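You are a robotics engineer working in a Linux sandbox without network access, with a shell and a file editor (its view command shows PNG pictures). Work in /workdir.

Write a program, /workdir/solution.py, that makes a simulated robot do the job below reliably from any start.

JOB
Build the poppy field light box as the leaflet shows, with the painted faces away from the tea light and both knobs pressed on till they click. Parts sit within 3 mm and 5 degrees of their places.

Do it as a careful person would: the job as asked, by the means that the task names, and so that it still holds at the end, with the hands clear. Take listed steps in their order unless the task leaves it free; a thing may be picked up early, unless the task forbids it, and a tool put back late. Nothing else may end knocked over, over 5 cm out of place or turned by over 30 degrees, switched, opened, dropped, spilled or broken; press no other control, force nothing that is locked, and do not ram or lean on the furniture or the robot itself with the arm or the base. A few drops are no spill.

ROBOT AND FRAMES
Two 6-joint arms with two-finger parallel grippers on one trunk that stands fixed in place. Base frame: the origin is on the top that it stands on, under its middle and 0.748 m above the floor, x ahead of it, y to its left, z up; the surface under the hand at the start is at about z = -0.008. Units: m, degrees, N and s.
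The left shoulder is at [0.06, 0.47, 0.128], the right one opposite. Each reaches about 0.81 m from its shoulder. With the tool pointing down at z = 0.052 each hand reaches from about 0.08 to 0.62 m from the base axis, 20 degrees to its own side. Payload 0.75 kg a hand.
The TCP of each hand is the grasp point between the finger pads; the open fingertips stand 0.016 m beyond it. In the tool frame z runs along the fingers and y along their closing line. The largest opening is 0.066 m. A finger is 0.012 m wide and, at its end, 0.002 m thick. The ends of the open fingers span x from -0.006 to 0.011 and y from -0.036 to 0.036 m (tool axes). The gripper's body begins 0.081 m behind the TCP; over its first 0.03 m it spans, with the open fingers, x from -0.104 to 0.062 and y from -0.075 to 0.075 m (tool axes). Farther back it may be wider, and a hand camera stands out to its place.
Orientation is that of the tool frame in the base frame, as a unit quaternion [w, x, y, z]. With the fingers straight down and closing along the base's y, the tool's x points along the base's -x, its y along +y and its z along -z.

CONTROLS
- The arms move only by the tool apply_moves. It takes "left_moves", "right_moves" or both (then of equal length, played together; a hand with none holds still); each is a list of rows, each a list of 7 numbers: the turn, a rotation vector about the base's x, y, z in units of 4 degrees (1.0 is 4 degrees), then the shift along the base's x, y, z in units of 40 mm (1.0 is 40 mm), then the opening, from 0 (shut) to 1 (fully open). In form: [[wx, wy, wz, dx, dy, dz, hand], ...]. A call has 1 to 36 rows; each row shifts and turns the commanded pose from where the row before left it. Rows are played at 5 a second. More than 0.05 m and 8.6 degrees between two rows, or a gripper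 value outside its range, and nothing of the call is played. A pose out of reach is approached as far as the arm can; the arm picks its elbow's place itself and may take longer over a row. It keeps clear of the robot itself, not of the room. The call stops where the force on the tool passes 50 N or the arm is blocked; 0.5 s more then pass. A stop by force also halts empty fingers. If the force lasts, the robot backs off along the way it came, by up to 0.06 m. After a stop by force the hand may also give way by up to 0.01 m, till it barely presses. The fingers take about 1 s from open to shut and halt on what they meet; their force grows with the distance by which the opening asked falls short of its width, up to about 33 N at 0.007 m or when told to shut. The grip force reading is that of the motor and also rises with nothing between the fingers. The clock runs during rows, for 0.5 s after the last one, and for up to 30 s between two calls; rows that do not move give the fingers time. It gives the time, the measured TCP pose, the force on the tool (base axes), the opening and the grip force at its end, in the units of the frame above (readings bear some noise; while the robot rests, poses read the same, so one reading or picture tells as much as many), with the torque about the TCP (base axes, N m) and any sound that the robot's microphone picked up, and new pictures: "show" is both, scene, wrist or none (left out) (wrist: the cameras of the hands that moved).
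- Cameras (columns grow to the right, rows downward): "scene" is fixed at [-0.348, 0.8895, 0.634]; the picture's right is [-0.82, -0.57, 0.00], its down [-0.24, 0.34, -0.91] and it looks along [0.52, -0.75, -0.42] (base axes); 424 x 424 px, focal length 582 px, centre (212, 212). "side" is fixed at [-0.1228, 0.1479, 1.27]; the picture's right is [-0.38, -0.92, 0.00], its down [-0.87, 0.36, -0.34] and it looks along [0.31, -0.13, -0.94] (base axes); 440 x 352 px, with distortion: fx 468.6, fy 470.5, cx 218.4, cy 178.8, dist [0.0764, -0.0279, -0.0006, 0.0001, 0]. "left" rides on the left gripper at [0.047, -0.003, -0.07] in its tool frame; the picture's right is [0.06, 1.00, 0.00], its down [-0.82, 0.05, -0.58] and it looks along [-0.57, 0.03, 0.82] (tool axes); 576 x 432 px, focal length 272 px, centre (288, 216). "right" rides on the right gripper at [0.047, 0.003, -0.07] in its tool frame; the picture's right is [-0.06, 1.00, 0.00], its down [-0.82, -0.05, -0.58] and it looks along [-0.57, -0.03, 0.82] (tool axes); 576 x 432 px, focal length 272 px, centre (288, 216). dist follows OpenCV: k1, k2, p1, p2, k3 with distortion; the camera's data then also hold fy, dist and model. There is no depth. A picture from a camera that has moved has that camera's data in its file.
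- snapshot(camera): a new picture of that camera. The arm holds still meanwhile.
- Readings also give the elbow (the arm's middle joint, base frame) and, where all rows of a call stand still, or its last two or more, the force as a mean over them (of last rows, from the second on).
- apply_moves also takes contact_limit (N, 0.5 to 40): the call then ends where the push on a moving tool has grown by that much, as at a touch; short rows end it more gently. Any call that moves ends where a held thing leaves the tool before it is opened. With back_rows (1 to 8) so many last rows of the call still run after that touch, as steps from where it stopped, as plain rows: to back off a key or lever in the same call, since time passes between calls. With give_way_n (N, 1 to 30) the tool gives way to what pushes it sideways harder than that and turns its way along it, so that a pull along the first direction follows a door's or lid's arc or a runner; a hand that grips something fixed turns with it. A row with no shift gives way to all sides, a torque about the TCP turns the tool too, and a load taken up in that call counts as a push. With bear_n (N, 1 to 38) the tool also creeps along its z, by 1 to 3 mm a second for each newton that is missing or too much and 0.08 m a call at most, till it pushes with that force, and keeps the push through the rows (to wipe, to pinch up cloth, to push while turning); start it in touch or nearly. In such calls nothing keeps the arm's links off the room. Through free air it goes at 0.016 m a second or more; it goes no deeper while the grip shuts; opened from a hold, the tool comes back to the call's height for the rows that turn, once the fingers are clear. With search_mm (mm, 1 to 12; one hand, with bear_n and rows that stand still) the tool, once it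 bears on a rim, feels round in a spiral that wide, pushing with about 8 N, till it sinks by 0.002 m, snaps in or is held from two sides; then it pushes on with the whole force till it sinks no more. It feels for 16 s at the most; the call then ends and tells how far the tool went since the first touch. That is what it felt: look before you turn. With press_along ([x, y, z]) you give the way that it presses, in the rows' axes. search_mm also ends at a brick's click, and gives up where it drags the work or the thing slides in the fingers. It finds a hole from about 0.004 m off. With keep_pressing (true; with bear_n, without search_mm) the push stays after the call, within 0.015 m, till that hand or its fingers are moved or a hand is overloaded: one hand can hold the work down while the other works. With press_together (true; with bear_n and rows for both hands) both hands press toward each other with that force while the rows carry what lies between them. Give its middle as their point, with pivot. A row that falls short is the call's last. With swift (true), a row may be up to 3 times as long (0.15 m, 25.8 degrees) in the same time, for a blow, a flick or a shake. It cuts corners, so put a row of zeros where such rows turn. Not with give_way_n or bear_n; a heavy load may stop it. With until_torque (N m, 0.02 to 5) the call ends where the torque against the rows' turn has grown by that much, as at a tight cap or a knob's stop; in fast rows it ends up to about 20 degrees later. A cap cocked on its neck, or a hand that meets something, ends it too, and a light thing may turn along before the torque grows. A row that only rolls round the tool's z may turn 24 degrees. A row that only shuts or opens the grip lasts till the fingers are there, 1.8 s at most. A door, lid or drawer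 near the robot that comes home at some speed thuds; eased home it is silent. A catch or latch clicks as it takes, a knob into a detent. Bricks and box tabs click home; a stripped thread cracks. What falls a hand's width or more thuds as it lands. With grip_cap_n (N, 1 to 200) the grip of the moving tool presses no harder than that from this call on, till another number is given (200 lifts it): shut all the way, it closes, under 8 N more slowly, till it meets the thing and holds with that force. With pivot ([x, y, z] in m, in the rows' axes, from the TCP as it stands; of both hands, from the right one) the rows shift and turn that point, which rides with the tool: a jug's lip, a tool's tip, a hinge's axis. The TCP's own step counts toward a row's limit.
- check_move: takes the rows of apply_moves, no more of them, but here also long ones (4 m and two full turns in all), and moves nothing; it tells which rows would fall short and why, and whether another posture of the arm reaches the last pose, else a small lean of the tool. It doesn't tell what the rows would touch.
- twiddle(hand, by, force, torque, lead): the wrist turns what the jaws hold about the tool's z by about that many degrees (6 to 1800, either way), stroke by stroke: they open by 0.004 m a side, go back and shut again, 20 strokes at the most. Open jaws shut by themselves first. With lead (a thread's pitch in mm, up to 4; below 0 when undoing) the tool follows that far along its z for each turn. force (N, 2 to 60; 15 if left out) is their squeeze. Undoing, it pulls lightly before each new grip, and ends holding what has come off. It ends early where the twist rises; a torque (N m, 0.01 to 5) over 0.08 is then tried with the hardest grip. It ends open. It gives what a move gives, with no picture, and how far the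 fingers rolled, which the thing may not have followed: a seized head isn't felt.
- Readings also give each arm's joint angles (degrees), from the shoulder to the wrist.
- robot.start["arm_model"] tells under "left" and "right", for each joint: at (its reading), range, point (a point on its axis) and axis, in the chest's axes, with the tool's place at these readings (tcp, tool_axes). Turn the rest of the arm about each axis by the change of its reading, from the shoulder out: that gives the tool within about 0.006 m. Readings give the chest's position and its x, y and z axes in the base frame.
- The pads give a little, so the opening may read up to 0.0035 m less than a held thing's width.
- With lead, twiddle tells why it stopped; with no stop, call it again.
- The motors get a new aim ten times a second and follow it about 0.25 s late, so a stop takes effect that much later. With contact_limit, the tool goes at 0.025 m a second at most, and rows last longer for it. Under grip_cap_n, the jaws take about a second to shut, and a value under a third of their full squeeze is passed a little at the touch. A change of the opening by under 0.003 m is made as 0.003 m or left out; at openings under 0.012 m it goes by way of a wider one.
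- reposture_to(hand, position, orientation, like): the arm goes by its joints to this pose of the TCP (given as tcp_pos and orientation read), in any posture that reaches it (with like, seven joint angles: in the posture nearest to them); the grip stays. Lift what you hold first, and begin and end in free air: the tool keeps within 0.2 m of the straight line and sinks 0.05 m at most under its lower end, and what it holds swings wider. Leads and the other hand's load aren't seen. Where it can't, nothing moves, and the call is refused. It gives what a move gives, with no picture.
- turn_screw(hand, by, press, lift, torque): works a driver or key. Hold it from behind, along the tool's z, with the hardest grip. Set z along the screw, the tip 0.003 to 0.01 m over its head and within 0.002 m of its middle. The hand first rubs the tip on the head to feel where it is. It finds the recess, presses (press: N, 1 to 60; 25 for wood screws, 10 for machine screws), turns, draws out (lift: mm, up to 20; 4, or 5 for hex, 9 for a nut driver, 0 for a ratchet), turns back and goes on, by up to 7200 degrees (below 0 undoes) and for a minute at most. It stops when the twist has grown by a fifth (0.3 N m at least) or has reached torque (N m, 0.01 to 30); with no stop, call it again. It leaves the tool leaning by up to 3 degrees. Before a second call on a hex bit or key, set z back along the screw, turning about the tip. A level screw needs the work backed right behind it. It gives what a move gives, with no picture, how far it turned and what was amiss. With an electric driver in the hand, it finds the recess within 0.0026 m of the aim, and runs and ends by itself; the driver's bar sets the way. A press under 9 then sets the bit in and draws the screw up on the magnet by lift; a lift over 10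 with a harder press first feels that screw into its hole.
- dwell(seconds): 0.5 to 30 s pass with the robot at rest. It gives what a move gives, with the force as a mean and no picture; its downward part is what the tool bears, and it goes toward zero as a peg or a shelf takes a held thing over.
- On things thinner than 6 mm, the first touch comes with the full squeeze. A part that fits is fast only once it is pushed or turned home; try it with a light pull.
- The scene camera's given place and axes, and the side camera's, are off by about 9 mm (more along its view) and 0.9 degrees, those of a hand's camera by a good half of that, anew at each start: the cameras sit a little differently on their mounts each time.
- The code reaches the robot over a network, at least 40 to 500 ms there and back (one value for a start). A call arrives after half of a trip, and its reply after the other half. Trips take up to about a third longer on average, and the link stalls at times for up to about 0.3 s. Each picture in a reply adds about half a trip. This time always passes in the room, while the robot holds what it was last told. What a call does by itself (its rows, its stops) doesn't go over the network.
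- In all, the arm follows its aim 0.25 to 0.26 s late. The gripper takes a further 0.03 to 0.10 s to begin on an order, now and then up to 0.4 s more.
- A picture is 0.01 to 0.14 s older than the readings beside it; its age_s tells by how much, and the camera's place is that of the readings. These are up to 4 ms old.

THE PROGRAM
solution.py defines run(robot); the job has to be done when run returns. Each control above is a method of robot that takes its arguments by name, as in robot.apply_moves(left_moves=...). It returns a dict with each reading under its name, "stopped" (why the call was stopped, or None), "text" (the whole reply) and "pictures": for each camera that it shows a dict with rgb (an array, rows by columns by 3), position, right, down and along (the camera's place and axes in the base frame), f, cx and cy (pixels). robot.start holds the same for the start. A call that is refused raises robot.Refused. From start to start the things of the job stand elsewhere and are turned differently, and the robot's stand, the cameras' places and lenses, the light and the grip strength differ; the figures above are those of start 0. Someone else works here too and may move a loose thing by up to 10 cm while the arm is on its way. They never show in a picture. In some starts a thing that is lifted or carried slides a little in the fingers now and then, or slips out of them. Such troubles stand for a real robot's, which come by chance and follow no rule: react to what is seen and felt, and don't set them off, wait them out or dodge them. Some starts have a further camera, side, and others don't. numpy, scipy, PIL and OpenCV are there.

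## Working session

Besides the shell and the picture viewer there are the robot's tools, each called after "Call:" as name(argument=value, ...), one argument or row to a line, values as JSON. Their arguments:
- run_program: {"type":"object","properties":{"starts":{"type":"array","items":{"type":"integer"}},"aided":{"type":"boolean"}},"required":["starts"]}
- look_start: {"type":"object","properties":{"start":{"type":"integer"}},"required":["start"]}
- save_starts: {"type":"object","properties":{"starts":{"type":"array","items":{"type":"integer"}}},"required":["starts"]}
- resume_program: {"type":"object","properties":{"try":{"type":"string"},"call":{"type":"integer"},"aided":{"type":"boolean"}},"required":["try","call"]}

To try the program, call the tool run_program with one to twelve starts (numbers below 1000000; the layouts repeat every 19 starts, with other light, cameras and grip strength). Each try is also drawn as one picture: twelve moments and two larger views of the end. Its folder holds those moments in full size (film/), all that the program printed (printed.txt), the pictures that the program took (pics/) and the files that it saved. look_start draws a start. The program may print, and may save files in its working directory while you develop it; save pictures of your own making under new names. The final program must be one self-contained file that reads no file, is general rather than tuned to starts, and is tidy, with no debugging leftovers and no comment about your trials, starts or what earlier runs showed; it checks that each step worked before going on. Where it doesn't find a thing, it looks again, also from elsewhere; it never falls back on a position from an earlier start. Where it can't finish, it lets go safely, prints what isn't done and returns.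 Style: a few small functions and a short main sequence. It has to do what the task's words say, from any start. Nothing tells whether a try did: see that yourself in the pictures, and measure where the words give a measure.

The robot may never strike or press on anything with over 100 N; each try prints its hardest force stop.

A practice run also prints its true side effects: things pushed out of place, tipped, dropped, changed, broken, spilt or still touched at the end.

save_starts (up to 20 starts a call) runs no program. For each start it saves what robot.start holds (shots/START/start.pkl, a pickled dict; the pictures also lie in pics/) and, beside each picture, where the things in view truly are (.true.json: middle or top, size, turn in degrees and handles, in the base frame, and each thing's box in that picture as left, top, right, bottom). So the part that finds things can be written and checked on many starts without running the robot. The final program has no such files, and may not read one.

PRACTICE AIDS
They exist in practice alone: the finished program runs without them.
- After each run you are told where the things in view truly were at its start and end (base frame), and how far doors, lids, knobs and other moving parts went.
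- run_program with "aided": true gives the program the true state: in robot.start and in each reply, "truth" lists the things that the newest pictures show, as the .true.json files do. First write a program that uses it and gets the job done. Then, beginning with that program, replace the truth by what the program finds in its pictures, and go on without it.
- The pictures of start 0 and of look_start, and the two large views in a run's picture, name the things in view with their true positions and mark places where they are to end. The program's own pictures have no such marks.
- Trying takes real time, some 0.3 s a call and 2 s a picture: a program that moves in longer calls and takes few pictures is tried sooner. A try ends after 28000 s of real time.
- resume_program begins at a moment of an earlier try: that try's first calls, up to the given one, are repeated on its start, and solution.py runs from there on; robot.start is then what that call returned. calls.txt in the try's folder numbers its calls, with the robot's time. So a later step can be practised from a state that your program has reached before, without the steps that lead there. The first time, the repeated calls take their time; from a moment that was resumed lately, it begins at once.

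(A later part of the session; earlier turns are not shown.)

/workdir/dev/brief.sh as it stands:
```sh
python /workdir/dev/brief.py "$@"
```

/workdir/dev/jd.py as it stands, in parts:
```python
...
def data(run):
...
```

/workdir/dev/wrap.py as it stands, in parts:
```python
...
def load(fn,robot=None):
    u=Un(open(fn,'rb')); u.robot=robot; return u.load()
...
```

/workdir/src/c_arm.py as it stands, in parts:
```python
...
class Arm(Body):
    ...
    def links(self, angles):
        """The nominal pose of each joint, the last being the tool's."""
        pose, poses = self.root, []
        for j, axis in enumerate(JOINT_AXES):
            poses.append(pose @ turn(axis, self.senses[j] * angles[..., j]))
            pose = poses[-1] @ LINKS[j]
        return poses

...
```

Call:
run_program(
  starts=[3,6,8,9,10,11,12,13,14,15],
  aided=true,
)

```text
start 3: the program ran to its end; ended at 959 s after 404 calls; force stops 0; side effects: none; picture: runs/019_start3/film.png
truly, at the start (base frame, m): grooved base middle [0.181, -0.006, 0.061], turned 169.0 degrees; green grass panel middle [0.282, 0.203, 0.054], turned -89.0 degrees; red poppy panel middle [0.174, 0.201, 0.054], turned -89.0 degrees; yellow wheat panel middle [0.318, 0.204, 0.054], turned -89.0 degrees; purple hill panel middle [0.246, 0.203, 0.054], turned -89.0 degrees; blue sky panel middle [0.21, 0.202, 0.054], turned -89.0 degrees; side wall middle [0.342, -0.165, 0.048], turned -89.0 degrees; side wall middle [0.343, -0.217, 0.048], turned -89.0 degrees; case roof middle [0.208, -0.25, 0.016], turned -89.0 degrees; electric tea light middle [0.371, -0.302, 0.022], turned -89.0 degrees; dark wooden knob middle [0.311, -0.276, 0.016], turned -89.0 degrees; dark wooden knob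 middle [0.312, -0.33, 0.016], turned -89.0 degrees; cut-out board middle [0.246, 0.203, 0.007], turned -89.0 degrees; case parts board middle [0.276, -0.249, 0.006], turned -89.0 degrees; light box leaflet middle [0.52, -0.053, 0.131], turned -89.0 degrees; napkin middle [0.377, -0.458, 0.025], its own corners [[0.391, -0.379, 0.0], [0.476, -0.505, 0.005], [0.344, -0.561, -0.002], [0.245, -0.416, -0.001]], 31% lying open
truly, at the end (base frame, m): grooved base middle [0.181, -0.006, 0.061], turned 169.0 degrees; green grass panel middle [0.193, 0.058, 0.056], turned 169.0 degrees; red poppy panel middle [0.19, 0.038, 0.056], turned 169.0 degrees; yellow wheat panel middle [0.186, 0.018, 0.056], turned 169.0 degrees; purple hill panel middle [0.181, -0.001, 0.056], turned 169.0 degrees; blue sky panel middle [0.179, -0.021, 0.056], turned 169.0 degrees; side wall middle [0.107, 0.033, 0.062], turned -10.0 degrees; side wall middle [0.264, 0.003, 0.062], turned 170.0 degrees; case roof middle [0.186, 0.018, 0.119], turned -11.0 degrees; electric tea light middle [0.171, -0.059, 0.024], turned -62.0 degrees; dark wooden knob middle [0.107, 0.033, 0.126], turned -80.0 degrees; dark wooden knob middle [0.264, 0.003, 0.126], turned 80.0 degrees; case parts board middle [0.276, -0.249, 0.006], turned -89.0 degrees; cut-out board middle [0.246, 0.203, 0.007], turned -89.0 degrees; yellow t-shirt middle [0.336, 0.428, 0.02], its own corners (two of the hem, then the upper outer ends) [[0.309, 0.38, -0.001], [0.278, 0.439, 0.0], [0.306, 0.475, -0.001], [0.405, 0.35, -0.001]], the middle of its top edge [0.328, 0.457, 0.028], 29% lying open; napkin middle [0.377, -0.458, 0.025], its own corners [[0.391, -0.379, 0.0], [0.476, -0.505, 0.005], [0.344, -0.561, -0.002], [0.245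, -0.416, -0.001]], 31% lying open
RESULT te1.7 bl0.9 pu1.0 ye0.6 re0.4 gr0.4 si0.9 si0.5 ro0.6 kn0.8 kn0.4  clicks 2
calls 404 pics 115 sim 958 real 1111 cpu 68

start 6: the program ran to its end; ended at 986 s after 392 calls; force stops 0; side effects: none; picture: runs/019_start6/film.png
truly, at the start (base frame, m): grooved base middle [0.164, -0.016, 0.057], turned 11.0 degrees; green grass panel middle [0.28, 0.205, 0.05], turned -91.0 degrees; red poppy panel middle [0.172, 0.207, 0.05], turned -91.0 degrees; yellow wheat panel middle [0.316, 0.204, 0.05], turned -91.0 degrees; purple hill panel middle [0.244, 0.205, 0.05], turned -91.0 degrees; blue sky panel middle [0.208, 0.206, 0.05], turned -91.0 degrees; side wall middle [0.326, -0.172, 0.044], turned -91.0 degrees; side wall middle [0.325, -0.224, 0.044], turned -91.0 degrees; case roof middle [0.189, -0.252, 0.013], turned -91.0 degrees; electric tea light middle [0.36, -0.268, 0.019], turned -98.0 degrees; dark wooden knob middle [0.29, -0.281, 0.013], turned -91.0 degrees; dark wooden knob middle [0.29, -0.335, 0.013], turned -91.0 degrees; light box leaflet middle [0.504, -0.019, 0.127], turned -91.0 degrees; cut-out board middle [0.244, 0.205, 0.003], turned -91.0 degrees; case parts board middle [0.257, -0.253, 0.002], turned -91.0 degrees; napkin middle [0.351, -0.465, 0.022], its own corners [[0.367, -0.386, -0.004], [0.448, -0.516, 0.001], [0.315, -0.567, -0.006], [0.22, -0.419, -0.005]], 31% lying open
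truly, at the end (base frame, m): grooved base middle [0.163, -0.016, 0.057], turned 11.0 degrees; green grass panel middle [0.176, -0.079, 0.052], turned 11.0 degrees; red poppy panel middle [0.172, -0.06, 0.052], turned 11.0 degrees; yellow wheat panel middle [0.167, -0.041, 0.052], turned 11.0 degrees; purple hill panel middle [0.165, -0.021, 0.052], turned 11.0 degrees; blue sky panel middle [0.161, -0.001, 0.052], turned 11.0 degrees; side wall middle [0.246, -0.026, 0.058], turned 11.0 degrees; side wall middle [0.089, -0.056, 0.058], turned -169.0 degrees; case roof middle [0.167, -0.04, 0.115], turned -169.0 degrees; electric tea light middle [0.152, 0.037, 0.021], turned -108.0 degrees; dark wooden knob middle [0.246, -0.026, 0.122], turned 99.0 degrees; dark wooden knob middle [0.089, -0.056, 0.122], turned -180.0 degrees; case parts board middle [0.256, -0.253, 0.002], turned -91.0 degrees; cut-out board middle [0.244, 0.205, 0.003], turned -91.0 degrees; yellow t-shirt middle [0.338, 0.421, 0.016], its own corners (two of the hem, then the upper outer ends) [[0.31, 0.374, -0.004], [0.28, 0.435, -0.004], [0.31, 0.47, -0.005], [0.405, 0.342, -0.005]], the middle of its top edge [0.331, 0.451, 0.024], 29% lying open; napkin middle [0.351, -0.465, 0.022], its own corners [[0.367, -0.386, -0.004], [0.448, -0.516, 0.001], [0.315, -0.567, -0.006], [0.22, -0.419, -0.005]], 31% lying open
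RESULT te1.0 bl0.9 pu1.0 ye0.9 re0.4 gr1.0 si0.8 si0.4 ro0.9 kn0.8 kn0.3  clicks 2
calls 392 pics 102 sim 986 real 1119 cpu 54

start 8: the program ran to its end; ended at 989 s after 421 calls; force stops 0; side effects: none; picture: runs/019_start8/film.png
truly, at the start (base frame, m): grooved base middle [0.294, -0.021, 0.057], turned -85.0 degrees; green grass panel middle [0.314, 0.219, 0.051], turned -79.0 degrees; red poppy panel middle [0.208, 0.199, 0.051], turned -79.0 degrees; yellow wheat panel middle [0.349, 0.226, 0.051], turned -79.0 degrees; purple hill panel middle [0.278, 0.213, 0.051], turned -79.0 degrees; blue sky panel middle [0.243, 0.206, 0.051], turned -79.0 degrees; side wall middle [0.395, -0.168, 0.045], turned -84.0 degrees; side wall middle [0.4, -0.22, 0.045], turned -84.0 degrees; case roof middle [0.268, -0.263, 0.013], turned -84.0 degrees; electric tea light middle [0.434, -0.302, 0.019], turned -84.0 degrees; dark wooden knob middle [0.372, -0.281, 0.013], turned -84.0 degrees; dark wooden knob middle [0.377, -0.335, 0.013], turned -84.0 degrees; cut-out board middle [0.278, 0.213, 0.004], turned -79.0 degrees; light box leaflet middle [0.555, 0.004, 0.127], turned -84.0 degrees; case parts board middle [0.335, -0.256, 0.003], turned -84.0 degrees; yellow t-shirt middle [0.343, 0.423, 0.017], its own corners (two of the hem, then the upper outer ends) [[0.32, 0.373, -0.004], [0.284, 0.43, -0.004], [0.309, 0.468, -0.005], [0.418, 0.351, -0.004]], the middle of its top edge [0.333, 0.451, 0.024], 29% lying open
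truly, at the end (base frame, m): grooved base middle [0.294, -0.021, 0.057], turned -85.0 degrees; green grass panel middle [0.229, -0.027, 0.053], turned -85.0 degrees; red poppy panel middle [0.249, -0.025, 0.053], turned -85.0 degrees; yellow wheat panel middle [0.269, -0.023, 0.053], turned -85.0 degrees; purple hill panel middle [0.289, -0.021, 0.053], turned -85.0 degrees; blue sky panel middle [0.309, -0.019, 0.053], turned -85.0 degrees; side wall middle [0.262, 0.057, 0.059], turned -85.0 degrees; side wall middle [0.277, -0.103, 0.059], turned 95.0 degrees; case roof middle [0.269, -0.024, 0.116], turned -84.0 degrees; electric tea light middle [0.348, -0.016, 0.021], turned -88.0 degrees; dark wooden knob middle [0.277, -0.103, 0.123], turned 13.0 degrees; dark wooden knob middle [0.262, 0.056, 0.123], turned -149.0 degrees; case parts board middle [0.335, -0.256, 0.003], turned -84.0 degrees; cut-out board middle [0.278, 0.212, 0.004], turned -79.0 degrees; yellow t-shirt middle [0.343, 0.423, 0.017], its own corners (two of the hem, then the upper outer ends) [[0.32, 0.373, -0.004], [0.284, 0.43, -0.004], [0.309, 0.468, -0.005], [0.418, 0.351, -0.004]], the middle of its top edge [0.333, 0.451, 0.024], 29% lying open; napkin middle [0.452, -0.457, 0.022], its own corners [[0.46, -0.377, -0.003], [0.554, -0.497, 0.002], [0.427, -0.562, -0.005], [0.317, -0.425, -0.005]], 31% lying open
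RESULT te0.7 bl1.2 pu1.1 ye1.0 re1.0 gr1.1 si0.9 si1.2 ro1.3 kn1.1 kn1.4  clicks 2
calls 421 pics 106 sim 989 real 1141 cpu 55

start 9: the program ran to its end; ended at 1102 s after 419 calls; force stops 0; side effects: none; picture: runs/019_start9/film.png
truly, at the start (base frame, m): grooved base middle [0.226, 0.017, 0.06], turned -83.0 degrees; green grass panel middle [0.249, 0.233, 0.053], turned -92.0 degrees; red poppy panel middle [0.141, 0.237, 0.053], turned -92.0 degrees; yellow wheat panel middle [0.285, 0.232, 0.053], turned -92.0 degrees; purple hill panel middle [0.213, 0.235, 0.053], turned -92.0 degrees; blue sky panel middle [0.177, 0.236, 0.053], turned -92.0 degrees; side wall middle [0.328, -0.14, 0.047], turned -86.0 degrees; side wall middle [0.332, -0.192, 0.047], turned -86.0 degrees; case roof middle [0.199, -0.232, 0.015], turned -86.0 degrees; electric tea light middle [0.364, -0.275, 0.021], turned -86.0 degrees; dark wooden knob middle [0.309, -0.283, 0.012], turned -109.0 degrees; dark wooden knob middle [0.285, -0.324, 0.012], turned 53.0 degrees; light box leaflet middle [0.492, 0.028, 0.129], turned -86.0 degrees; case parts board middle [0.266, -0.227, 0.005], turned -86.0 degrees; cut-out board middle [0.213, 0.235, 0.006], turned -92.0 degrees; napkin middle [0.379, -0.43, 0.024], its own corners [[0.388, -0.35, -0.001], [0.48, -0.472, 0.004], [0.352, -0.535, -0.003], [0.244, -0.395, -0.003]], 31% lying open
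truly, at the end (base frame, m): grooved base middle [0.227, 0.012, 0.06], turned -83.0 degrees; green grass panel middle [0.163, 0.005, 0.055], turned -83.0 degrees; red poppy panel middle [0.183, 0.007, 0.055], turned -83.0 degrees; yellow wheat panel middle [0.203, 0.01, 0.055], turned -83.0 degrees; blue sky panel middle [0.242, 0.015, 0.055], turned -83.0 degrees; side wall middle [0.193, 0.088, 0.061], turned -83.0 degrees; side wall middle [0.213, -0.07, 0.061], turned -83.0 degrees; case roof middle [0.203, 0.01, 0.118], turned 97.0 degrees; electric tea light middle [0.281, 0.019, 0.023], turned 112.0 degrees; dark wooden knob middle [0.192, 0.089, 0.125], turned -59.0 degrees; dark wooden knob middle [0.213, -0.07, 0.125], turned -66.0 degrees; case parts board middle [0.266, -0.227, 0.005], turned -86.0 degrees; cut-out board middle [0.213, 0.235, 0.006], turned -92.0 degrees; napkin middle [0.379, -0.43, 0.024], its own corners [[0.388, -0.35, -0.001], [0.48, -0.472, 0.004], [0.352, -0.535, -0.003], [0.244, -0.395, -0.003]], 31% lying open; yellow t-shirt middle [0.288, 0.452, 0.019], its own corners (two of the hem, then the upper outer ends) [[0.264, 0.402, -0.002], [0.229, 0.46, -0.002], [0.256, 0.497, -0.002], [0.362, 0.379, -0.002]], the middle of its top edge [0.278, 0.48, 0.027], 29% lying open; light box leaflet middle [0.492, 0.028, 0.129], turned -86.0 degrees
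RESULT te1.7 bl1.2 pu0.6 ye1.3 re0.8 gr1.1 si0.7 si1.2 ro1.3 kn0.8 kn1.2  clicks 2
calls 419 pics 114 sim 1101 real 1200 cpu 70

start 10: the program ran to its end; ended at 1168 s after 436 calls; force stops 0; side effects: none; picture: runs/019_start10/film.png
truly, at the start (base frame, m): grooved base middle [0.217, 0.009, 0.06], turned -90.0 degrees; green grass panel middle [0.257, 0.24, 0.053], turned -90.0 degrees; red poppy panel middle [0.149, 0.24, 0.053], turned -90.0 degrees; yellow wheat panel middle [0.293, 0.24, 0.053], turned -90.0 degrees; purple hill panel middle [0.221, 0.24, 0.053], turned -90.0 degrees; blue sky panel middle [0.185, 0.24, 0.053], turned -90.0 degrees; side wall middle [0.321, -0.144, 0.047], turned -87.0 degrees; side wall middle [0.324, -0.196, 0.047], turned -87.0 degrees; case roof middle [0.19, -0.233, 0.016], turned -87.0 degrees; electric tea light middle [0.364, -0.246, 0.022], turned -72.0 degrees; dark wooden knob middle [0.293, -0.256, 0.016], turned -87.0 degrees; dark wooden knob middle [0.308, -0.325, 0.013], turned 32.0 degrees; light box leaflet middle [0.49, 0.059, 0.13], turned -87.0 degrees; case parts board middle [0.258, -0.23, 0.005], turned -87.0 degrees; cut-out board middle [0.221, 0.24, 0.006], turned -90.0 degrees; napkin middle [0.364, -0.436, 0.025], its own corners [[0.376, -0.356, -0.001], [0.464, -0.481, 0.004], [0.334, -0.54, -0.003], [0.231, -0.397, -0.002]], 31% lying open
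truly, at the end (base frame, m): grooved base middle [0.217, 0.009, 0.06], turned -90.0 degrees; green grass panel middle [0.152, 0.01, 0.055], turned -90.0 degrees; red poppy panel middle [0.172, 0.01, 0.055], turned -90.0 degrees; yellow wheat panel middle [0.192, 0.009, 0.055], turned -90.0 degrees; purple hill panel middle [0.212, 0.01, 0.055], turned -90.0 degrees; blue sky panel middle [0.232, 0.009, 0.055], turned -90.0 degrees; side wall middle [0.192, 0.089, 0.061], turned 89.0 degrees; side wall middle [0.192, -0.071, 0.061], turned -90.0 degrees; case roof middle [0.192, 0.009, 0.118], turned -90.0 degrees; electric tea light middle [0.272, 0.01, 0.024], turned -147.0 degrees; dark wooden knob middle [0.192, 0.089, 0.126], turned 83.0 degrees; dark wooden knob middle [0.192, -0.071, 0.126], turned -25.0 degrees; cut-out board middle [0.221, 0.24, 0.006], turned -90.0 degrees; yellow t-shirt middle [0.298, 0.448, 0.019], its own corners (two of the hem, then the upper outer ends) [[0.273, 0.399, -0.001], [0.24, 0.458, -0.001], [0.267, 0.495, -0.002], [0.37, 0.373, -0.002]], the middle of its top edge [0.29, 0.477, 0.027], 29% lying open; case parts board middle [0.241, -0.204, 0.005], turned -89.0 degrees; napkin middle [0.364, -0.436, 0.025], its own corners [[0.376, -0.356, -0.001], [0.464, -0.481, 0.004], [0.334, -0.54, -0.003], [0.231, -0.397, -0.002]], 31% lying open
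/workdir/dev/dbg.py:25: RuntimeWarning: invalid value encountered in arccos
  T=b.pose() if ref is None else b.pose_in(ref); return f"{b.name} {T[:3,3].round(1)} yaw {heading(T):.1f} tilt {np.degrees(np.arccos(min(1,T[2,2]))):.1f} match {getattr(b,'match',0):.2f}"
RESULT te1.6 bl0.0 pu1.0 ye0.0 re1.0 gr1.0 si0.2 si0.2 ro0.0 kn1.0 kn1.0  clicks 2
calls 436 pics 112 sim 1167 real 1284 cpu 61

start 11: the program ran to its end; ended at 1116 s after 435 calls; force stops 0; side effects: none; picture: runs/019_start11/film.png
truly, at the start (base frame, m): grooved base middle [0.295, 0.038, 0.057], turned -98.0 degrees; green grass panel middle [0.349, 0.243, 0.051], turned -98.0 degrees; red poppy panel middle [0.242, 0.258, 0.051], turned -98.0 degrees; yellow wheat panel middle [0.385, 0.238, 0.051], turned -98.0 degrees; purple hill panel middle [0.314, 0.248, 0.051], turned -98.0 degrees; blue sky panel middle [0.278, 0.253, 0.051], turned -98.0 degrees; side wall middle [0.363, -0.152, 0.045], turned -95.0 degrees; side wall middle [0.358, -0.204, 0.045], turned -95.0 degrees; case roof middle [0.22, -0.221, 0.013], turned -95.0 degrees; electric tea light middle [0.376, -0.291, 0.019], turned -95.0 degrees; dark wooden knob middle [0.346, -0.239, 0.01], turned 85.0 degrees; dark wooden knob middle [0.314, -0.312, 0.013], turned -95.0 degrees; case parts board middle [0.288, -0.227, 0.003], turned -95.0 degrees; cut-out board middle [0.314, 0.248, 0.004], turned -98.0 degrees; light box leaflet middle [0.552, -0.015, 0.127], turned -94.0 degrees; napkin middle [0.364, -0.446, 0.022], its own corners [[0.388, -0.369, -0.003], [0.458, -0.504, 0.002], [0.321, -0.545, -0.005], [0.238, -0.39, -0.005]], 31% lying open
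truly, at the end (base frame, m): grooved base middle [0.295, 0.036, 0.057], turned -98.0 degrees; green grass panel middle [0.23, 0.046, 0.053], turned -98.0 degrees; side wall middle [0.282, 0.119, 0.059], turned -99.0 degrees; side wall middle [0.259, -0.039, 0.059], turned 82.0 degrees; case roof middle [0.27, 0.04, 0.116], turned -99.0 degrees; electric tea light middle [0.348, 0.028, 0.021], turned 166.0 degrees; dark wooden knob middle [0.259, -0.039, 0.123], turned -94.0 degrees; dark wooden knob middle [0.281, 0.119, 0.123], turned -162.0 degrees; cut-out board middle [0.313, 0.248, 0.004], turned -98.0 degrees; case parts board middle [0.287, -0.227, 0.003], turned -95.0 degrees; napkin middle [0.364, -0.446, 0.022], its own corners [[0.388, -0.369, -0.003], [0.458, -0.504, 0.002], [0.321, -0.545, -0.005], [0.238, -0.39, -0.005]], 30% lying open; yellow t-shirt middle [0.422, 0.438, 0.017], its own corners (two of the hem, then the upper outer ends) [[0.39, 0.394, -0.004], [0.365, 0.457, -0.004], [0.397, 0.489, -0.005], [0.482, 0.354, -0.004]], the middle of its top edge [0.417, 0.468, 0.024], 29% lying open; light box leaflet middle [0.552, -0.015, 0.127], turned -94.0 degrees
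RESULT te0.9 bl1.7 pu1.0 ye1.1 re1.3 gr1.5 si1.0 si1.1 ro1.2 kn1.1 kn1.3  clicks 2
calls 435 pics 115 sim 1115 real 1270 cpu 57

start 12: the program ran to its end; ended at 1090 s after 432 calls; force stops 0; side effects: none; picture: runs/019_start12/film.png
truly, at the start (base frame, m): grooved base middle [0.271, 0.036, 0.053], turned -95.0 degrees; green grass panel middle [0.243, 0.244, 0.046], turned -84.0 degrees; red poppy panel middle [0.136, 0.233, 0.046], turned -84.0 degrees; yellow wheat panel middle [0.279, 0.248, 0.046], turned -84.0 degrees; purple hill panel middle [0.208, 0.241, 0.046], turned -84.0 degrees; blue sky panel middle [0.172, 0.237, 0.046], turned -84.0 degrees; side wall middle [0.334, -0.118, 0.041], turned -84.0 degrees; side wall middle [0.339, -0.17, 0.041], turned -84.0 degrees; case roof middle [0.207, -0.214, 0.009], turned -84.0 degrees; electric tea light middle [0.378, -0.223, 0.015], turned 0.0 degrees; dark wooden knob middle [0.312, -0.231, 0.009], turned -84.0 degrees; dark wooden knob middle [0.304, -0.292, 0.006], turned -129.0 degrees; light box leaflet middle [0.495, 0.046, 0.123], turned -83.0 degrees; case parts board middle [0.275, -0.207, -0.002], turned -84.0 degrees; napkin middle [0.393, -0.407, 0.018], its own corners [[0.4, -0.326, -0.008], [0.495, -0.446, -0.002], [0.369, -0.512, -0.01], [0.258, -0.376, -0.009]], 31% lying open; cut-out board middle [0.208, 0.241, -0.001], turned -84.0 degrees
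truly, at the end (base frame, m): grooved base middle [0.271, 0.04, 0.053], turned -94.0 degrees; green grass panel middle [0.207, 0.045, 0.048], turned -94.0 degrees; red poppy panel middle [0.227, 0.043, 0.048], turned -94.0 degrees; yellow wheat panel middle [0.247, 0.042, 0.048], turned -94.0 degrees; purple hill panel middle [0.267, 0.041, 0.048], turned -94.0 degrees; side wall middle [0.253, 0.121, 0.055], turned -94.0 degrees; side wall middle [0.241, -0.039, 0.055], turned 86.0 degrees; case roof middle [0.247, 0.042, 0.111], turned 86.0 degrees; electric tea light middle [0.326, 0.035, 0.017], turned -37.0 degrees; dark wooden knob middle [0.253, 0.121, 0.119], turned 81.0 degrees; dark wooden knob middle [0.241, -0.038, 0.119], turned -34.0 degrees; cut-out board middle [0.208, 0.241, -0.001], turned -84.0 degrees; case parts board middle [0.274, -0.207, -0.002], turned -84.0 degrees; napkin middle [0.393, -0.407, 0.018], its own corners [[0.4, -0.326, -0.008], [0.495, -0.446, -0.002], [0.369, -0.512, -0.01], [0.258, -0.376, -0.009]], 31% lying open; yellow t-shirt middle [0.278, 0.472, 0.012], its own corners (two of the hem, then the upper outer ends) [[0.256, 0.422, -0.008], [0.219, 0.479, -0.008], [0.244, 0.517, -0.009], [0.354, 0.401, -0.009]], the middle of its top edge [0.267, 0.5, 0.02], 29% lying open; light box leaflet middle [0.495, 0.046, 0.123], turned -83.0 degrees
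RESULT te1.8 bl0.1 pu1.2 ye1.0 re0.9 gr1.0 si1.6 si1.3 ro1.0 kn1.8 kn1.1  clicks 2
calls 432 pics 113 sim 1089 real 1227 cpu 56

start 13: the program ran to its end; ended at 944 s after 417 calls; force stops 1, the hardest at 50 N; side effects: none; picture: runs/019_start13/film.png
truly, at the start (base frame, m): grooved base middle [0.272, 0.019, 0.058], turned -173.0 degrees; green grass panel middle [0.287, 0.223, 0.051], turned -92.0 degrees; red poppy panel middle [0.179, 0.226, 0.051], turned -92.0 degrees; yellow wheat panel middle [0.323, 0.222, 0.051], turned -92.0 degrees; purple hill panel middle [0.251, 0.224, 0.051], turned -92.0 degrees; blue sky panel middle [0.215, 0.225, 0.051], turned -92.0 degrees; side wall middle [0.328, -0.148, 0.045], turned -92.0 degrees; side wall middle [0.327, -0.2, 0.045], turned -92.0 degrees; case roof middle [0.19, -0.226, 0.013], turned -92.0 degrees; electric tea light middle [0.324, -0.27, 0.019], turned 46.0 degrees; dark wooden knob middle [0.331, -0.325, 0.01], turned 22.0 degrees; dark wooden knob middle [0.265, -0.317, 0.01], turned -149.0 degrees; case parts board middle [0.258, -0.228, 0.003], turned -92.0 degrees; light box leaflet middle [0.511, 0.022, 0.127], turned -91.0 degrees; cut-out board middle [0.251, 0.224, 0.004], turned -92.0 degrees; napkin middle [0.348, -0.442, 0.022], its own corners [[0.367, -0.363, -0.003], [0.445, -0.494, 0.002], [0.311, -0.543, -0.005], [0.219, -0.393, -0.005]], 31% lying open
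truly, at the end (base frame, m): grooved base middle [0.272, 0.019, 0.058], turned -173.0 degrees; green grass panel middle [0.263, 0.083, 0.053], turned -173.0 degrees; red poppy panel middle [0.266, 0.063, 0.053], turned -173.0 degrees; yellow wheat panel middle [0.268, 0.043, 0.053], turned -173.0 degrees; purple hill panel middle [0.272, 0.024, 0.053], turned -173.0 degrees; blue sky panel middle [0.273, 0.004, 0.053], turned -173.0 degrees; side wall middle [0.348, 0.054, 0.059], turned 8.0 degrees; side wall middle [0.189, 0.033, 0.059], turned -173.0 degrees; case roof middle [0.269, 0.043, 0.116], turned 8.0 degrees; electric tea light middle [0.278, -0.036, 0.021], turned 51.0 degrees; dark wooden knob middle [0.189, 0.033, 0.123], turned 16.0 degrees; dark wooden knob middle [0.348, 0.054, 0.123], turned 164.0 degrees; cut-out board middle [0.251, 0.224, 0.004], turned -92.0 degrees; case parts board middle [0.262, -0.227, 0.003], turned -91.0 degrees; yellow t-shirt middle [0.351, 0.445, 0.017], its own corners (two of the hem, then the upper outer ends) [[0.322, 0.398, -0.004], [0.294, 0.459, -0.004], [0.323, 0.493, -0.004], [0.417, 0.364, -0.004]], the middle of its top edge [0.344, 0.474, 0.025], 29% lying open; napkin middle [0.348, -0.442, 0.022], its own corners [[0.367, -0.363, -0.003], [0.445, -0.494, 0.002], [0.311, -0.543, -0.005], [0.219, -0.393, -0.005]], 31% lying open
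RESULT te2.2 bl0.8 pu0.6 ye1.3 re0.8 gr1.2 si0.6 si1.2 ro0.8 kn0.6 kn1.2  clicks 2
calls 417 pics 106 sim 943 real 1108 cpu 62

start 14: the program ran to its end; ended at 1446 s after 591 calls; force stops 0; side effects: none; picture: runs/019_start14/film.png
truly, at the start (base frame, m): grooved base middle [0.279, 0.036, 0.061], turned -101.0 degrees; green grass panel middle [0.32, 0.262, 0.054], turned -90.0 degrees; red poppy panel middle [0.212, 0.261, 0.054], turned -90.0 degrees; yellow wheat panel middle [0.356, 0.262, 0.054], turned -90.0 degrees; purple hill panel middle [0.284, 0.261, 0.054], turned -90.0 degrees; blue sky panel middle [0.248, 0.261, 0.054], turned -90.0 degrees; side wall middle [0.371, -0.121, 0.048], turned -89.0 degrees; side wall middle [0.371, -0.173, 0.048], turned -89.0 degrees; case roof middle [0.236, -0.204, 0.016], turned -89.0 degrees; electric tea light middle [0.376, -0.293, 0.022], turned -166.0 degrees; dark wooden knob middle [0.326, -0.209, 0.013], turned 110.0 degrees; dark wooden knob middle [0.327, -0.303, 0.013], turned -4.0 degrees; cut-out board middle [0.284, 0.261, 0.007], turned -90.0 degrees; light box leaflet middle [0.546, 0.036, 0.131], turned -89.0 degrees; case parts board middle [0.304, -0.203, 0.006], turned -89.0 degrees; napkin middle [0.402, -0.414, 0.025], its own corners [[0.417, -0.334, 0.0], [0.5, -0.462, 0.005], [0.368, -0.516, -0.002], [0.27, -0.37, -0.001]], 31% lying open
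truly, at the end (base frame, m): grooved base middle [0.279, 0.036, 0.061], turned -101.0 degrees; green grass panel middle [0.215, 0.048, 0.056], turned -101.0 degrees; red poppy panel middle [0.235, 0.045, 0.056], turned -101.0 degrees; yellow wheat panel middle [0.255, 0.041, 0.056], turned -101.0 degrees; side wall middle [0.27, 0.119, 0.062], turned -101.0 degrees; side wall middle [0.239, -0.038, 0.062], turned 79.0 degrees; case roof middle [0.255, 0.041, 0.119], turned -101.0 degrees; electric tea light middle [0.332, 0.025, 0.024], turned -46.0 degrees; dark wooden knob middle [0.269, 0.119, 0.126], turned -78.0 degrees; dark wooden knob middle [0.239, -0.038, 0.126], turned -105.0 degrees; cut-out board middle [0.284, 0.261, 0.007], turned -90.0 degrees; case parts board middle [0.304, -0.201, 0.006], turned -89.0 degrees; napkin middle [0.402, -0.41, 0.022], its own corners [[0.424, -0.328, 0.008], [0.498, -0.462, 0.005], [0.369, -0.517, -0.002], [0.268, -0.355, -0.001]], 32% lying open; yellow t-shirt middle [0.371, 0.472, 0.02], its own corners (two of the hem, then the upper outer ends) [[0.344, 0.425, -0.001], [0.313, 0.485, 0.0], [0.342, 0.52, -0.001], [0.44, 0.394, -0.001]], the middle of its top edge [0.363, 0.501, 0.028], 29% lying open; light box leaflet middle [0.546, 0.036, 0.131], turned -89.0 degrees
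RESULT te1.8 bl1.3 pu0.1 ye0.6 re0.4 gr0.4 si0.5 si0.4 ro0.6 kn0.8 kn0.3  clicks 2
calls 591 pics 148 sim 1445 real 1692 cpu 87

start 15: the program ran to its end; ended at 1324 s after 662 calls; force stops 0; side effects: none; picture: runs/019_start15/film.png
truly, at the start (base frame, m): grooved base middle [0.249, -0.006, 0.059], turned -108.0 degrees; green grass panel middle [0.401, 0.202, 0.053], turned -92.0 degrees; red poppy panel middle [0.293, 0.206, 0.053], turned -92.0 degrees; yellow wheat panel middle [0.437, 0.201, 0.053], turned -92.0 degrees; purple hill panel middle [0.365, 0.204, 0.053], turned -92.0 degrees; blue sky panel middle [0.329, 0.205, 0.053], turned -92.0 degrees; side wall middle [0.414, -0.178, 0.047], turned -95.0 degrees; side wall middle [0.409, -0.23, 0.047], turned -95.0 degrees; case roof middle [0.271, -0.248, 0.015], turned -95.0 degrees; electric tea light middle [0.422, -0.276, 0.021], turned 158.0 degrees; dark wooden knob middle [0.37, -0.285, 0.015], turned -95.0 degrees; dark wooden knob middle [0.385, -0.356, 0.012], turned -22.0 degrees; cut-out board middle [0.365, 0.204, 0.006], turned -92.0 degrees; case parts board middle [0.339, -0.254, 0.005], turned -95.0 degrees; light box leaflet middle [0.602, -0.038, 0.129], turned -95.0 degrees; napkin middle [0.415, -0.473, 0.024], its own corners [[0.439, -0.396, -0.001], [0.508, -0.531, 0.004], [0.371, -0.572, -0.003], [0.289, -0.416, -0.003]], 31% lying open
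truly, at the end (base frame, m): grooved base middle [0.251, -0.002, 0.059], turned -108.0 degrees; green grass panel middle [0.189, 0.018, 0.055], turned -108.0 degrees; red poppy panel middle [0.208, 0.011, 0.055], turned -108.0 degrees; yellow wheat panel middle [0.226, 0.005, 0.055], turned -108.0 degrees; purple hill panel middle [0.246, 0.0, 0.055], turned -108.0 degrees; side wall middle [0.252, 0.081, 0.061], turned -108.0 degrees; side wall middle [0.202, -0.07, 0.061], turned 72.0 degrees; case roof middle [0.227, 0.005, 0.118], turned -108.0 degrees; electric tea light middle [0.301, -0.019, 0.023], turned -108.0 degrees; dark wooden knob middle [0.252, 0.081, 0.125], turned 172.0 degrees; dark wooden knob middle [0.202, -0.071, 0.125], turned -57.0 degrees; case parts board middle [0.352, -0.245, 0.005], turned -100.0 degrees; cut-out board middle [0.363, 0.204, 0.006], turned -92.0 degrees; napkin middle [0.415, -0.473, 0.024], its own corners [[0.439, -0.396, -0.001], [0.508, -0.531, 0.004], [0.371, -0.572, -0.003], [0.289, -0.416, -0.003]], 30% lying open; yellow t-shirt middle [0.474, 0.412, 0.019], its own corners (two of the hem, then the upper outer ends) [[0.442, 0.367, -0.002], [0.418, 0.43, -0.002], [0.45, 0.462, -0.003], [0.534, 0.327, -0.002]], the middle of its top edge [0.469, 0.441, 0.026], 29% lying open
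RESULT te1.5 bl1.7 pu1.1 ye1.7 re1.4 gr1.0 si1.1 si1.0 ro1.3 kn1.3 kn1.3  clicks 2
calls 662 pics 166 sim 1323 real 1647 cpu 76
```

```bash
cd /workdir && rm -rf src_v3 && cp -r src src_v3 && bash dev/brief.sh 019 1700 | sed 's/END RESULT.*//'; cat runs/019*/dev.txt | grep BIAS | python -c "
import sys,numpy as np
D={}
for l in sys.stdin: p=l.split(); D.setdefault((p[1],p[2]),[]).append(list(map(float,p[3:])))
for k,v in sorted(D.items()): print(k,len(v),np.mean(v,0).round(1),np.std(v,0).round(1),np.abs(v-np.mean(v,0)).max(0).round(1))"
```

```text
== 10 <032 leaflet 0.53 n99> | 0te@44 r0 | 1bl@70 l10 n2 n3 | 2pu@102 l0 {c115 side wal 20mm} {c115 side wal 21mm} {c115 case roo 27mm} {c115 dark woo 24mm} {c115 dark woo 29mm t81} {c115 case par 25mm} | 3ye@130 l0 | 4re@161 l10 | 5gr@193 l0 | 6si@221 r10>table <124 parts 0.35 n110> l10 | 7si@274 r0 n2 | 8ro@308 TOUCH green panel LEANS [0,0,0,0,0] r0 <192 roof 0.61 n141> <194 roof 0.62 n141> | 9kn@354 r20 <219 base 0.61 n102> P1 T | 10kn@383 r7>table {c395 case par 6mm} <233 knob 0.56 n10, 32> <234 knob 0.56 n10, 32> r40 n2 P1 T 
== 11 | 0te@43 r10 | 1bl@68 l0 0.4/2.4 | 2pu@94 l0 | 3ye@121 l0 n2 | 4re@150 l10 n2 | 5gr@179 l0 | 6si@206 r0>table l0 {LEAN ye3} | 7si@260 r0 | 8ro@295 TOUCH yellow panel LEANS [0,0,0,0,0] r10 | 9kn@336 r30 P5 F TOUCH knob P2 T | 10kn@384 r50 P5 F TOUCH knob P3 T 
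== 12 <030 leaflet 0.61 n35> | 0te@47 r10 | 1bl@74 l10 | 2pu@103 l10 | 3ye@135 l0 | 4re@161 l10 | 5gr@187 l0 {LEAN gr2} 2.7/-0.8 | 6si@216 r0>table l0 n2 {LEAN re4} | 7si@276 r0 {LEAN re4} | 8ro@311 TOUCH red panel LEANS [0,0,0,1,0] r10 | 9kn@355 r30 P5 F TOUCH knob P2 T | 10kn@403 r40 P1 T 
== 13 {! 33 ['stopped in row 6 (right hand): the force on the tool passed its limit at 50 N (the readings are from after the st} {33 the right arm stopped: stopped in row 6 (right ha} <031 leaflet 0.51 n93> <039 knob 0.58 n0> <040 knob 0.57 n0> <049 knob 0.30 n0> <056 knob 0.44 n0> <064 knob 0.44 n0> | 0te@52 r0 | 1bl@81 l10 | 2pu@109 l0 | 3ye@142 l0 | 4re@168 l10 | 5gr@197 l0 | 6si@227 r30 n3 | 7si@265 r10 | 8ro@302 LEANS [0,0,0,0,0] r10 | 9kn@337 r40 P3 T | 10kn@370 r40 <212 knob 0.52 n30> <213 knob 0.61 n35> {375 the knob has moved} r40 n2 P2 T 
('knob', '0') 47 [-0.1  0.2 -0.1] [0.4 0.7 0.5] [1.2 1.5 2.3]
('knob', '1') 47 [-0.3  0.1 -0.1] [0.4 0.6 0.4] [1.1 1.4 0.8]
('light', '0') 20 [-0.2  0.1 -0.6] [0.7 0.6 0.6] [1.2 1.2 1.1]
('light', '1') 10 [-0.3  0.  -0.4] [0.5 0.4 0.4] [1.1 0.7 0.8]
('panel', '0') 102 [-0.1  0.1  0. ] [0.7 0.5 0.5] [5.  1.3 1.4]
('panel', '1') 57 [-0.5  0.1  0. ] [1.4 0.6 0.4] [8.1 2.  0.9]
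('roof', '0') 30 [0.2 0.3 9.1] [0.5 0.5 0.4] [1.4 1.1 0.8]
('roof', '1') 10 [0.1 0.2 9.2] [0.5 0.6 0.3] [0.7 1.4 0.5]
('wall', '0') 94 [ 0.   0.3 -0.1] [0.6 0.7 0.5] [1.5 1.8 1.1]
('wall', '1') 27 [-0.1  0.2 -0.2] [0.5 0.5 0.4] [1.1 1.1 1. ]Traceback (most recent call last):
  File "/workdir/dev/brief.py", line 18, in <module>
    m=re.match(r'MOVED c(\d+) (.*?) \[(.*?)\] at.*tilt (\d+)',l); v=[float(x) for x in m[3].split()]; n=sum(x*x for x in v)**.5; t=int(m[4])
                                                                                       ~^^^
TypeError: 'NoneType' object is not subscriptable
```

```bash
cd /workdir && sed -i "s/at.\*tilt (\\\\d+)',l)/at.*tilt (\\\\d+)',l.replace('None','0'))/" dev/brief.py && for s in 14 15 3 6 8 9; do bash dev/brief.sh 019_start$s 1900 | sed 's/END RESULT.*//'; done; grep -B6 -A3 "! 33" runs/019_start13/dev.txt | cut -c1-420; grep "BIAS" runs/019*/dev.txt | awk '$5>2.5||$5<-2.5'
```

```text
== 14 <032 leaflet 0.59 n25> <037 leaflet 0.60 n27> <043 leaflet 0.61 n64> <050 leaflet 0.54 n20> <055 leaflet 0.62 n76> <060 leaflet 0.59 n25> <064 leaflet 0.60 n19> <070 leaflet 0.61 n49> <102 leaflet 0.56 n27> <109 leaflet 0.38 n100> <117 knob 0.55 n11> <118 knob 0.53 n11> | 0te@97 r10 | 1bl@125 l10 | 2pu@156 l0 | 3ye@184 l0 n3 n3 n3! R n3 n3 n3! R <187 yellow 0.57 n72, 23> 4.3/1.8 R n3 n3! R <199 yellow 0.49 n63, 28> n3! R {270 the yellow panel does not go in} l0 <203 yellow 0.60 n114> | 4re@292 l10 n3 n3! R | 5gr@337 l0 | 6si@362 r0>table l0 n2 n3 | 7si@419 r0 n3 | 8ro@456 LEANS [0,0,0,0,0] r10 | 9kn@490 r40 P5 F TOUCH knob P4 T | 10kn@541 r70 P5 F TOUCH knob P3 T 
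== 15 | 0te@44 r0 | 1bl@73 l10 | 2pu@100 l10 | 3ye@131 l0 n2 | 4re@165 l0 | 5gr@193 l0 {LEAN gr2} | 6si@223 r0>table l0 | 7si@278 r0 | 8ro@310 LEANS [0,0,0,0,0] r0 | 9kn@343 r20 n3 P1 T | 10kn@378 r70 {c389 case par 16mm} n3! R n3! R n3! R n3! R n3! R {428 the knob does not go in} r70 n3! R n3! R n3! R n3! R n3! R {469 the knob does not go in} r70 n3! R n3! R n3! R n3! R n3! R {515 the knob does not go in} r70 n3! R n3! R n3! R n3! R n3! R {557 the knob does not go in} r70 n3! R n3! R n3! R n3! R n3! R {608 the knob does not go in} r70 n3! R P5 F TOUCH knob P1 T 
== 3 <014 base 0.43 n394> <022 parts 0.68 n40> <047 leaflet 0.58 n35> <050 leaflet 0.55 n34> | 0te@67 r0 | 1bl@92 l0 | 2pu@119 l0 | 3ye@146 l0 | 4re@171 l10 | 5gr@196 l0 | 6si@225 r10>table l10 <172 side 0.62 n78> <174 side 0.62 n78> | 7si@276 r10 | 8ro@308 LEANS [0,0,0,0,0] r10 | 9kn@342 r0 P1 T | 10kn@371 r10 P1 T 
== 6 | 0te@45 r0 | 1bl@72 l0 | 2pu@102 l0 | 3ye@130 l0 n2 | 4re@159 l10 n2 | 5gr@188 l20 | 6si@221 r0 | 7si@254 r10 {LEAN re4} | 8ro@291 TOUCH red panel LEANS [0,0,0,0,0] r10 | 9kn@332 r0 P1 T | 10kn@361 r10 P1 T 
== 8 <031 leaflet 0.62 n7> | 0te@49 r0 | 1bl@75 l0 | 2pu@102 l10 | 3ye@133 l10 n3! R <097 yellow 0.56 n97, 28> | 4re@179 l0 | 5gr@210 l10 {LEAN gr4} | 6si@240 r30 n2 | 7si@275 r0 <141 side 0.56 n87> {279 the side wall has moved} r0 | 8ro@312 TOUCH green panel LEANS [0,0,0,0,0] r0 n2 | 9kn@361 r10 P3 T | 10kn@390 r0 P3 T 
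== 9 <013 base 0.40 n143> <046 leaflet 0.47 n61> | 0te@62 r0 | 1bl@88 l10 | 2pu@118 l0 | 3ye@146 l0 | 4re@174 l10 | 5gr@203 l0 | 6si@231 r10>table l20 {LEAN ye4} | 7si@283 r0 | 8ro@313 TOUCH yellow panel LEANS [0,0,0,0,0] r0 | 9kn@356 r40 P1 T | 10kn@385 r60 P1 T 
  travel c26 left [  2. -11. 126.  52.  92.  61.] err [ 0.1  0.2 -0.1  0.  -0.  -0.4]
  ev022 c27 l  ok  panel rack [257.5 218.5  -0. ] yaw -92.2 tilt 0.0 match 0.93 on table n [580] S2 0.1s
  ev023 c27 l  ok  base [276.4  13.3  -0. ] yaw -173.2 tilt 0.0 match 0.91 on table n [443] S1 0.1s
  travel c29 left [ 73.  24.  69. -10.  88.  81.] err [-0.2  0.   0.3  0.2  0.2 -0.4]
  ev024 c30 l  ok  base [275.8  13.4  -0. ] yaw -173.2 tilt 0.0 match 0.94 on table n [394] S1 0.1s
  travel c31 left [ 37. -15.  98.  -2.  99.   6.] err [-0.1  0.2 -0.4 -0.1  0.  -0. ]
   ! 33 ['stopped in row 6 (right hand): the force on the tool passed its limit at 50 N (the readings are from after the stop); the commanded pose is now the measured one']
  TROUBLE 33 the right arm stopped: stopped in row 6 (right hand): the force on the tool passed its limit at 50 N (the readings are from after the stop); the commanded pose is now the measured one
  travel c34 right [ 20.  20.  41.  25. 107. -53.] err [ 0.1  0.6 -3.   0.5  2.6 -0.5]
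  ev025 c35 r  ok  base [275.6  13.3  -0. ] yaw -173.2 tilt 0.0 match 0.88 on table n [493] S1 0.1s
runs/019_start14/dev.txt: BIAS panel 0 -5.1 0.8 0.4
runs/019_start14/dev.txt: BIAS panel 1 -6.2 0.2 0.0
runs/019_start14/dev.txt: BIAS panel 1 -8.6 2.1 0.4
```

View /workdir/runs/019_start13/film.png

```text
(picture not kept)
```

```bash
cd /workdir/dev && export OMP_NUM_THREADS=1 && python - <<'EOF'
from jd import *
d=data('019_start13')['right']
class R: start=pickle.load(open('/workdir/shots/0/start.pkl','rb'))
kit=Kit(R()); a=kit.right
for c in d:
    if 32<=c['n']<=33:
        print(c['n'],len(c['aims']),'q0',c['q0'].round(),'q',c['q'].round(),c['F'],c['T'])
        for q in c['aims'][::6] if c['n']==32 else c['aims']: 
            L=a.links(q); print('  ',q.round(),'elbow',L[2][:3,3].round(),'wrist',L[4][:3,3].round(),'tcp',L[5][:3,3].round())
for s in (3,6,8,9,10,11,12,13,14,15):
    D=data(f'019_start{s}')
    for side in D:
        c=max(D[side],key=lambda c:norm(c['F'])*(c['n']<330)); print(s,side[0],c['n'],round(norm(c['F'])),c['q'].round().astype(int)[1:5],end=' | ')
    print()
EOF
awk '/STEP 10 /,/END/' ../runs/019_start15/dev.txt | grep -v "base \[.*match" | cut -c1-130 | sed -n 1,42p
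```

```text
32 37 q0 [ 39. -15.  98.   6.  97.   4.] q [  2.  39.  41.  85. 102.  92.] [-30.3, -2.1, -4.9] [-0.09, -0.09, -1.95]
   [ 39. -16.  97.   6.  97.   4.] elbow [  40. -486.  433.] wrist [ 271. -299.  480.] tcp [ 263. -277.  281.]
   [ 37. -12.  94.  10.  97.   9.] elbow [  56. -473.  434.] wrist [ 293. -295.  477.] tcp [ 275. -264.  281.]
   [32. -5. 86. 22. 98. 21.] elbow [  90. -451.  432.] wrist [ 343. -296.  477.] tcp [ 306. -233.  291.]
   [24.  7. 74. 38. 98. 39.] elbow [ 146. -432.  419.] wrist [ 417. -313.  466.] tcp [ 365. -204.  308.]
   [15. 19. 61. 56. 99. 59.] elbow [ 210. -430.  392.] wrist [ 496. -355.  441.] tcp [ 441. -200.  328.]
   [  7.  31.  49.  73. 100.  77.] elbow [ 264. -446.  355.] wrist [ 557. -413.  406.] tcp [ 511. -228.  345.]
   [  1.  39.  41.  86. 101.  91.] elbow [ 296. -467.  323.] wrist [ 591. -464.  375.] tcp [ 555. -269.  354.]
33 10 q0 [  2.  39.  41.  85. 102.  92.] q [  2.  41.  38.  90. 103.  99.] [-2.8, -2.3, 1.9] [0.02, -0.06, -1.42]
   [  1.  39.  41.  86. 101.  91.] elbow [ 296. -467.  323.] wrist [ 591. -464.  375.] tcp [ 555. -269.  354.]
   [ -0.  40.  40.  87. 101.  92.] elbow [ 299. -470.  319.] wrist [ 595. -470.  371.] tcp [ 559. -274.  355.]
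   [ -1.  41.  39.  88. 101.  94.] elbow [ 302. -473.  315.] wrist [ 597. -476.  368.] tcp [ 563. -279.  355.]
   [ -1.  42.  38.  89. 101.  95.] elbow [ 304. -475.  312.] wrist [ 600. -480.  365.] tcp [ 566. -284.  356.]
   [ -1.  42.  38.  90. 101.  96.] elbow [ 306. -476.  310.] wrist [ 601. -484.  363.] tcp [ 568. -287.  356.]
   [ -2.  43.  37.  91. 101.  96.] elbow [ 307. -478.  308.] wrist [ 602. -487.  361.] tcp [ 570. -289.  357.]
   [ -2.  43.  37.  91. 101.  97.] elbow [ 308. -478.  307.] wrist [ 603. -488.  360.] tcp [ 571. -291.  357.]
   [ -2.  43.  37.  91. 101.  97.] elbow [ 308. -478.  307.] wrist [ 603. -489.  360.] tcp [ 571. -291.  357.]
   [ -2.  43.  37.  91. 101.  97.] elbow [ 308. -478.  307.] wrist [ 603. -489.  360.] tcp [ 571. -291.  357.]
   [ -2.  43.  37.  91. 101.  97.] elbow [ 308. -478.  307.] wrist [ 603. -489.  360.] tcp [ 571. -291.  357.]
3 l 253 17 [ 36  33   5 104] | 3 r 294 16 [23 62  3 87] | 
6 l 206 21 [ 46  39 -14  93] | 6 r 236 18 [ 25  56  -1 100] | 
8 l 93 22 [47 39  0 96] | 8 r 254 20 [ 37  40 -29  93] | 
9 l 193 20 [ 42  46  -2 105] | 9 r 72 15 [ 44  32  -3 105] | 
10 l 182 20 [ 42  48  -2 104] | 10 r 52 15 [36 47 -3 97] | 
11 l 77 17 [ 35  34   4 113] | 11 r 323 22 [37 49  2 82] | 
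12 l 96 17 [36 60 -4 94] | 12 r 56 19 [42 36 -6 95] | 
13 l 121 17 [ 35  33  -2 114] | 13 r 32 31 [ 39  41  85 102] | 
14 l 145 19 [ 41  49 -12 103] | 14 r 105 15 [ 43  34 -11  99] | 
15 l 83 19 [ 35  35   8 105] | 15 r 236 16 [ 31  41   1 109] | 
STEP 10 c378 knob
PLAN c378 knob right tilt 13/70 base [ 80. -25. 116.]
  travel c379 left [ 37. -15.  99.   1.  98.   5.] err [ 0.2  0.2  0.3  0.1 -0.  -0.1]
  travel c380 right [ 26.  -2. 125. -11.  51.  53.] err [-0.  -0.1  0.3 -0.1 -0.1 -0. ]
  ev193 c381 r  ok  parts board [ 341.6 -254.1    0. ] yaw -95.1 tilt 0.0 match 0.93 on table n [43] S0 0.1s
  ev194 c381 r  ok  knob [103.9  66.5  14. ] yaw -102.7 tilt 83.2 match 0.88 on parts board n [30] S7 0.1s
  settle 1.41 in 0
  settle 0.21 in 0
 squeeze c384 0 -> 18.4 F 25.0
  travel c387 right [ 41.  13. 112.  74.  80.  54.] err [ 0.2  0.1  0.2 -0.2 -0.4  0.1]
  travel c388 left [ 31.   6. 117.  85.  77.  57.] err [-0.1  0.1 -0.3 -0.2  0.1 -0.1]
  MOVED c389 case parts boa [13.  9.  0.] at [ 352. -245.    5.] yaw -100.0 tilt 0
  MOVED c389 light box leaf [4. 0. 0.] at [606. -38. 129.] yaw -94.0 tilt 0
  ev196 c389 l  ok  knob [-17.6   0.4  14.1] yaw 0.2 tilt 108.1 match 0.89 on right tool n [24] S9 0.0s
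  ev197 c389 l  ok  knob [-18.4   0.2  13.5] yaw 0.2 tilt 107.4 match 0.94 on right tool n [24] S5 0.0s
 measure c389 in base [ 81.8 -21.7 148.5] in tool [-17.6   0.4  14.1]
 BIAS knob 0 0.2 0.3 -0.0
  settle 0.74 in 0
 lower c390 z132.0 err [-0.4  0.3 -1.3] [0.3 0.1 0.1]
  ev199 c392 l+r  ok  knob [-18.3   0.3  13.9] yaw 0.2 tilt 108.0 match 0.63 on right tool n [24, 26] S1 0.1s
  ev200 c392 l+r  ok  knob [-18.3   0.3  13.9] yaw 0.2 tilt 108.1 match 0.63 on right tool n [24, 26] S0 0.1s
  ev201 c392 l+r  ok  knob [-18.3   0.3  13.9] yaw 0.1 tilt 108.1 match 0.66 on right tool n [24, 26] S0 0.1s
 measure c392 in base [ 80.9 -24.7 130.2] in tool [-18.3   0.3  13.9]
 BIAS knob 1 -0.4 0.2 0.3
  settle 0.65 in 1
 lower c393 z130.0 err [ 0.4  0.5 -0.2] [-0.3  0.  -0. ]
 lower c396 z122.0 err [0.9 0.2 4.7] [ 0.3 -0.9  0. ]
 NUDGE 3 False
 RETRY
  settle 1.03 in 0
 lower c397 z132.0 err [ 0.8 -0.6 -0.8] [ 0.1 -0.8  0. ]
  ev203 c399 l+r  ok  knob [-18.4   0.3  13.7] yaw 0.2 tilt 107.5 match 0.69 on right tool n [24, 24] S0 0.1s
  ev204 c399 l+r  ok  knob [-18.4   0.3  13.6] yaw 0.3 tilt 107.1 match 0.72 on right tool n [24, 24] S0 0.1s
  ev205 c399 l+r  ok  knob [-18.4   0.3  13.5] yaw 0.2 tilt 106.6 match 0.71 on right tool n [24, 24] S0 0.1s
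 measure c399 in base [ 79.3 -25.2 131.2] in tool [-18.4   0.3  13.7]
 BIAS knob 1 -0.8 0.1 0.3
  settle 0.53 in 2
 lower c401 z130.0 err [ 0.4  0.3 -0.3] [ 0.  -0.3 -0.1]
 lower c404 z122.0 err [0.8 0.3 4.7] [ 0.1 -0.7  0.2]
 NUDGE 3 False
 RETRY
  settle 0.47 in 0
```

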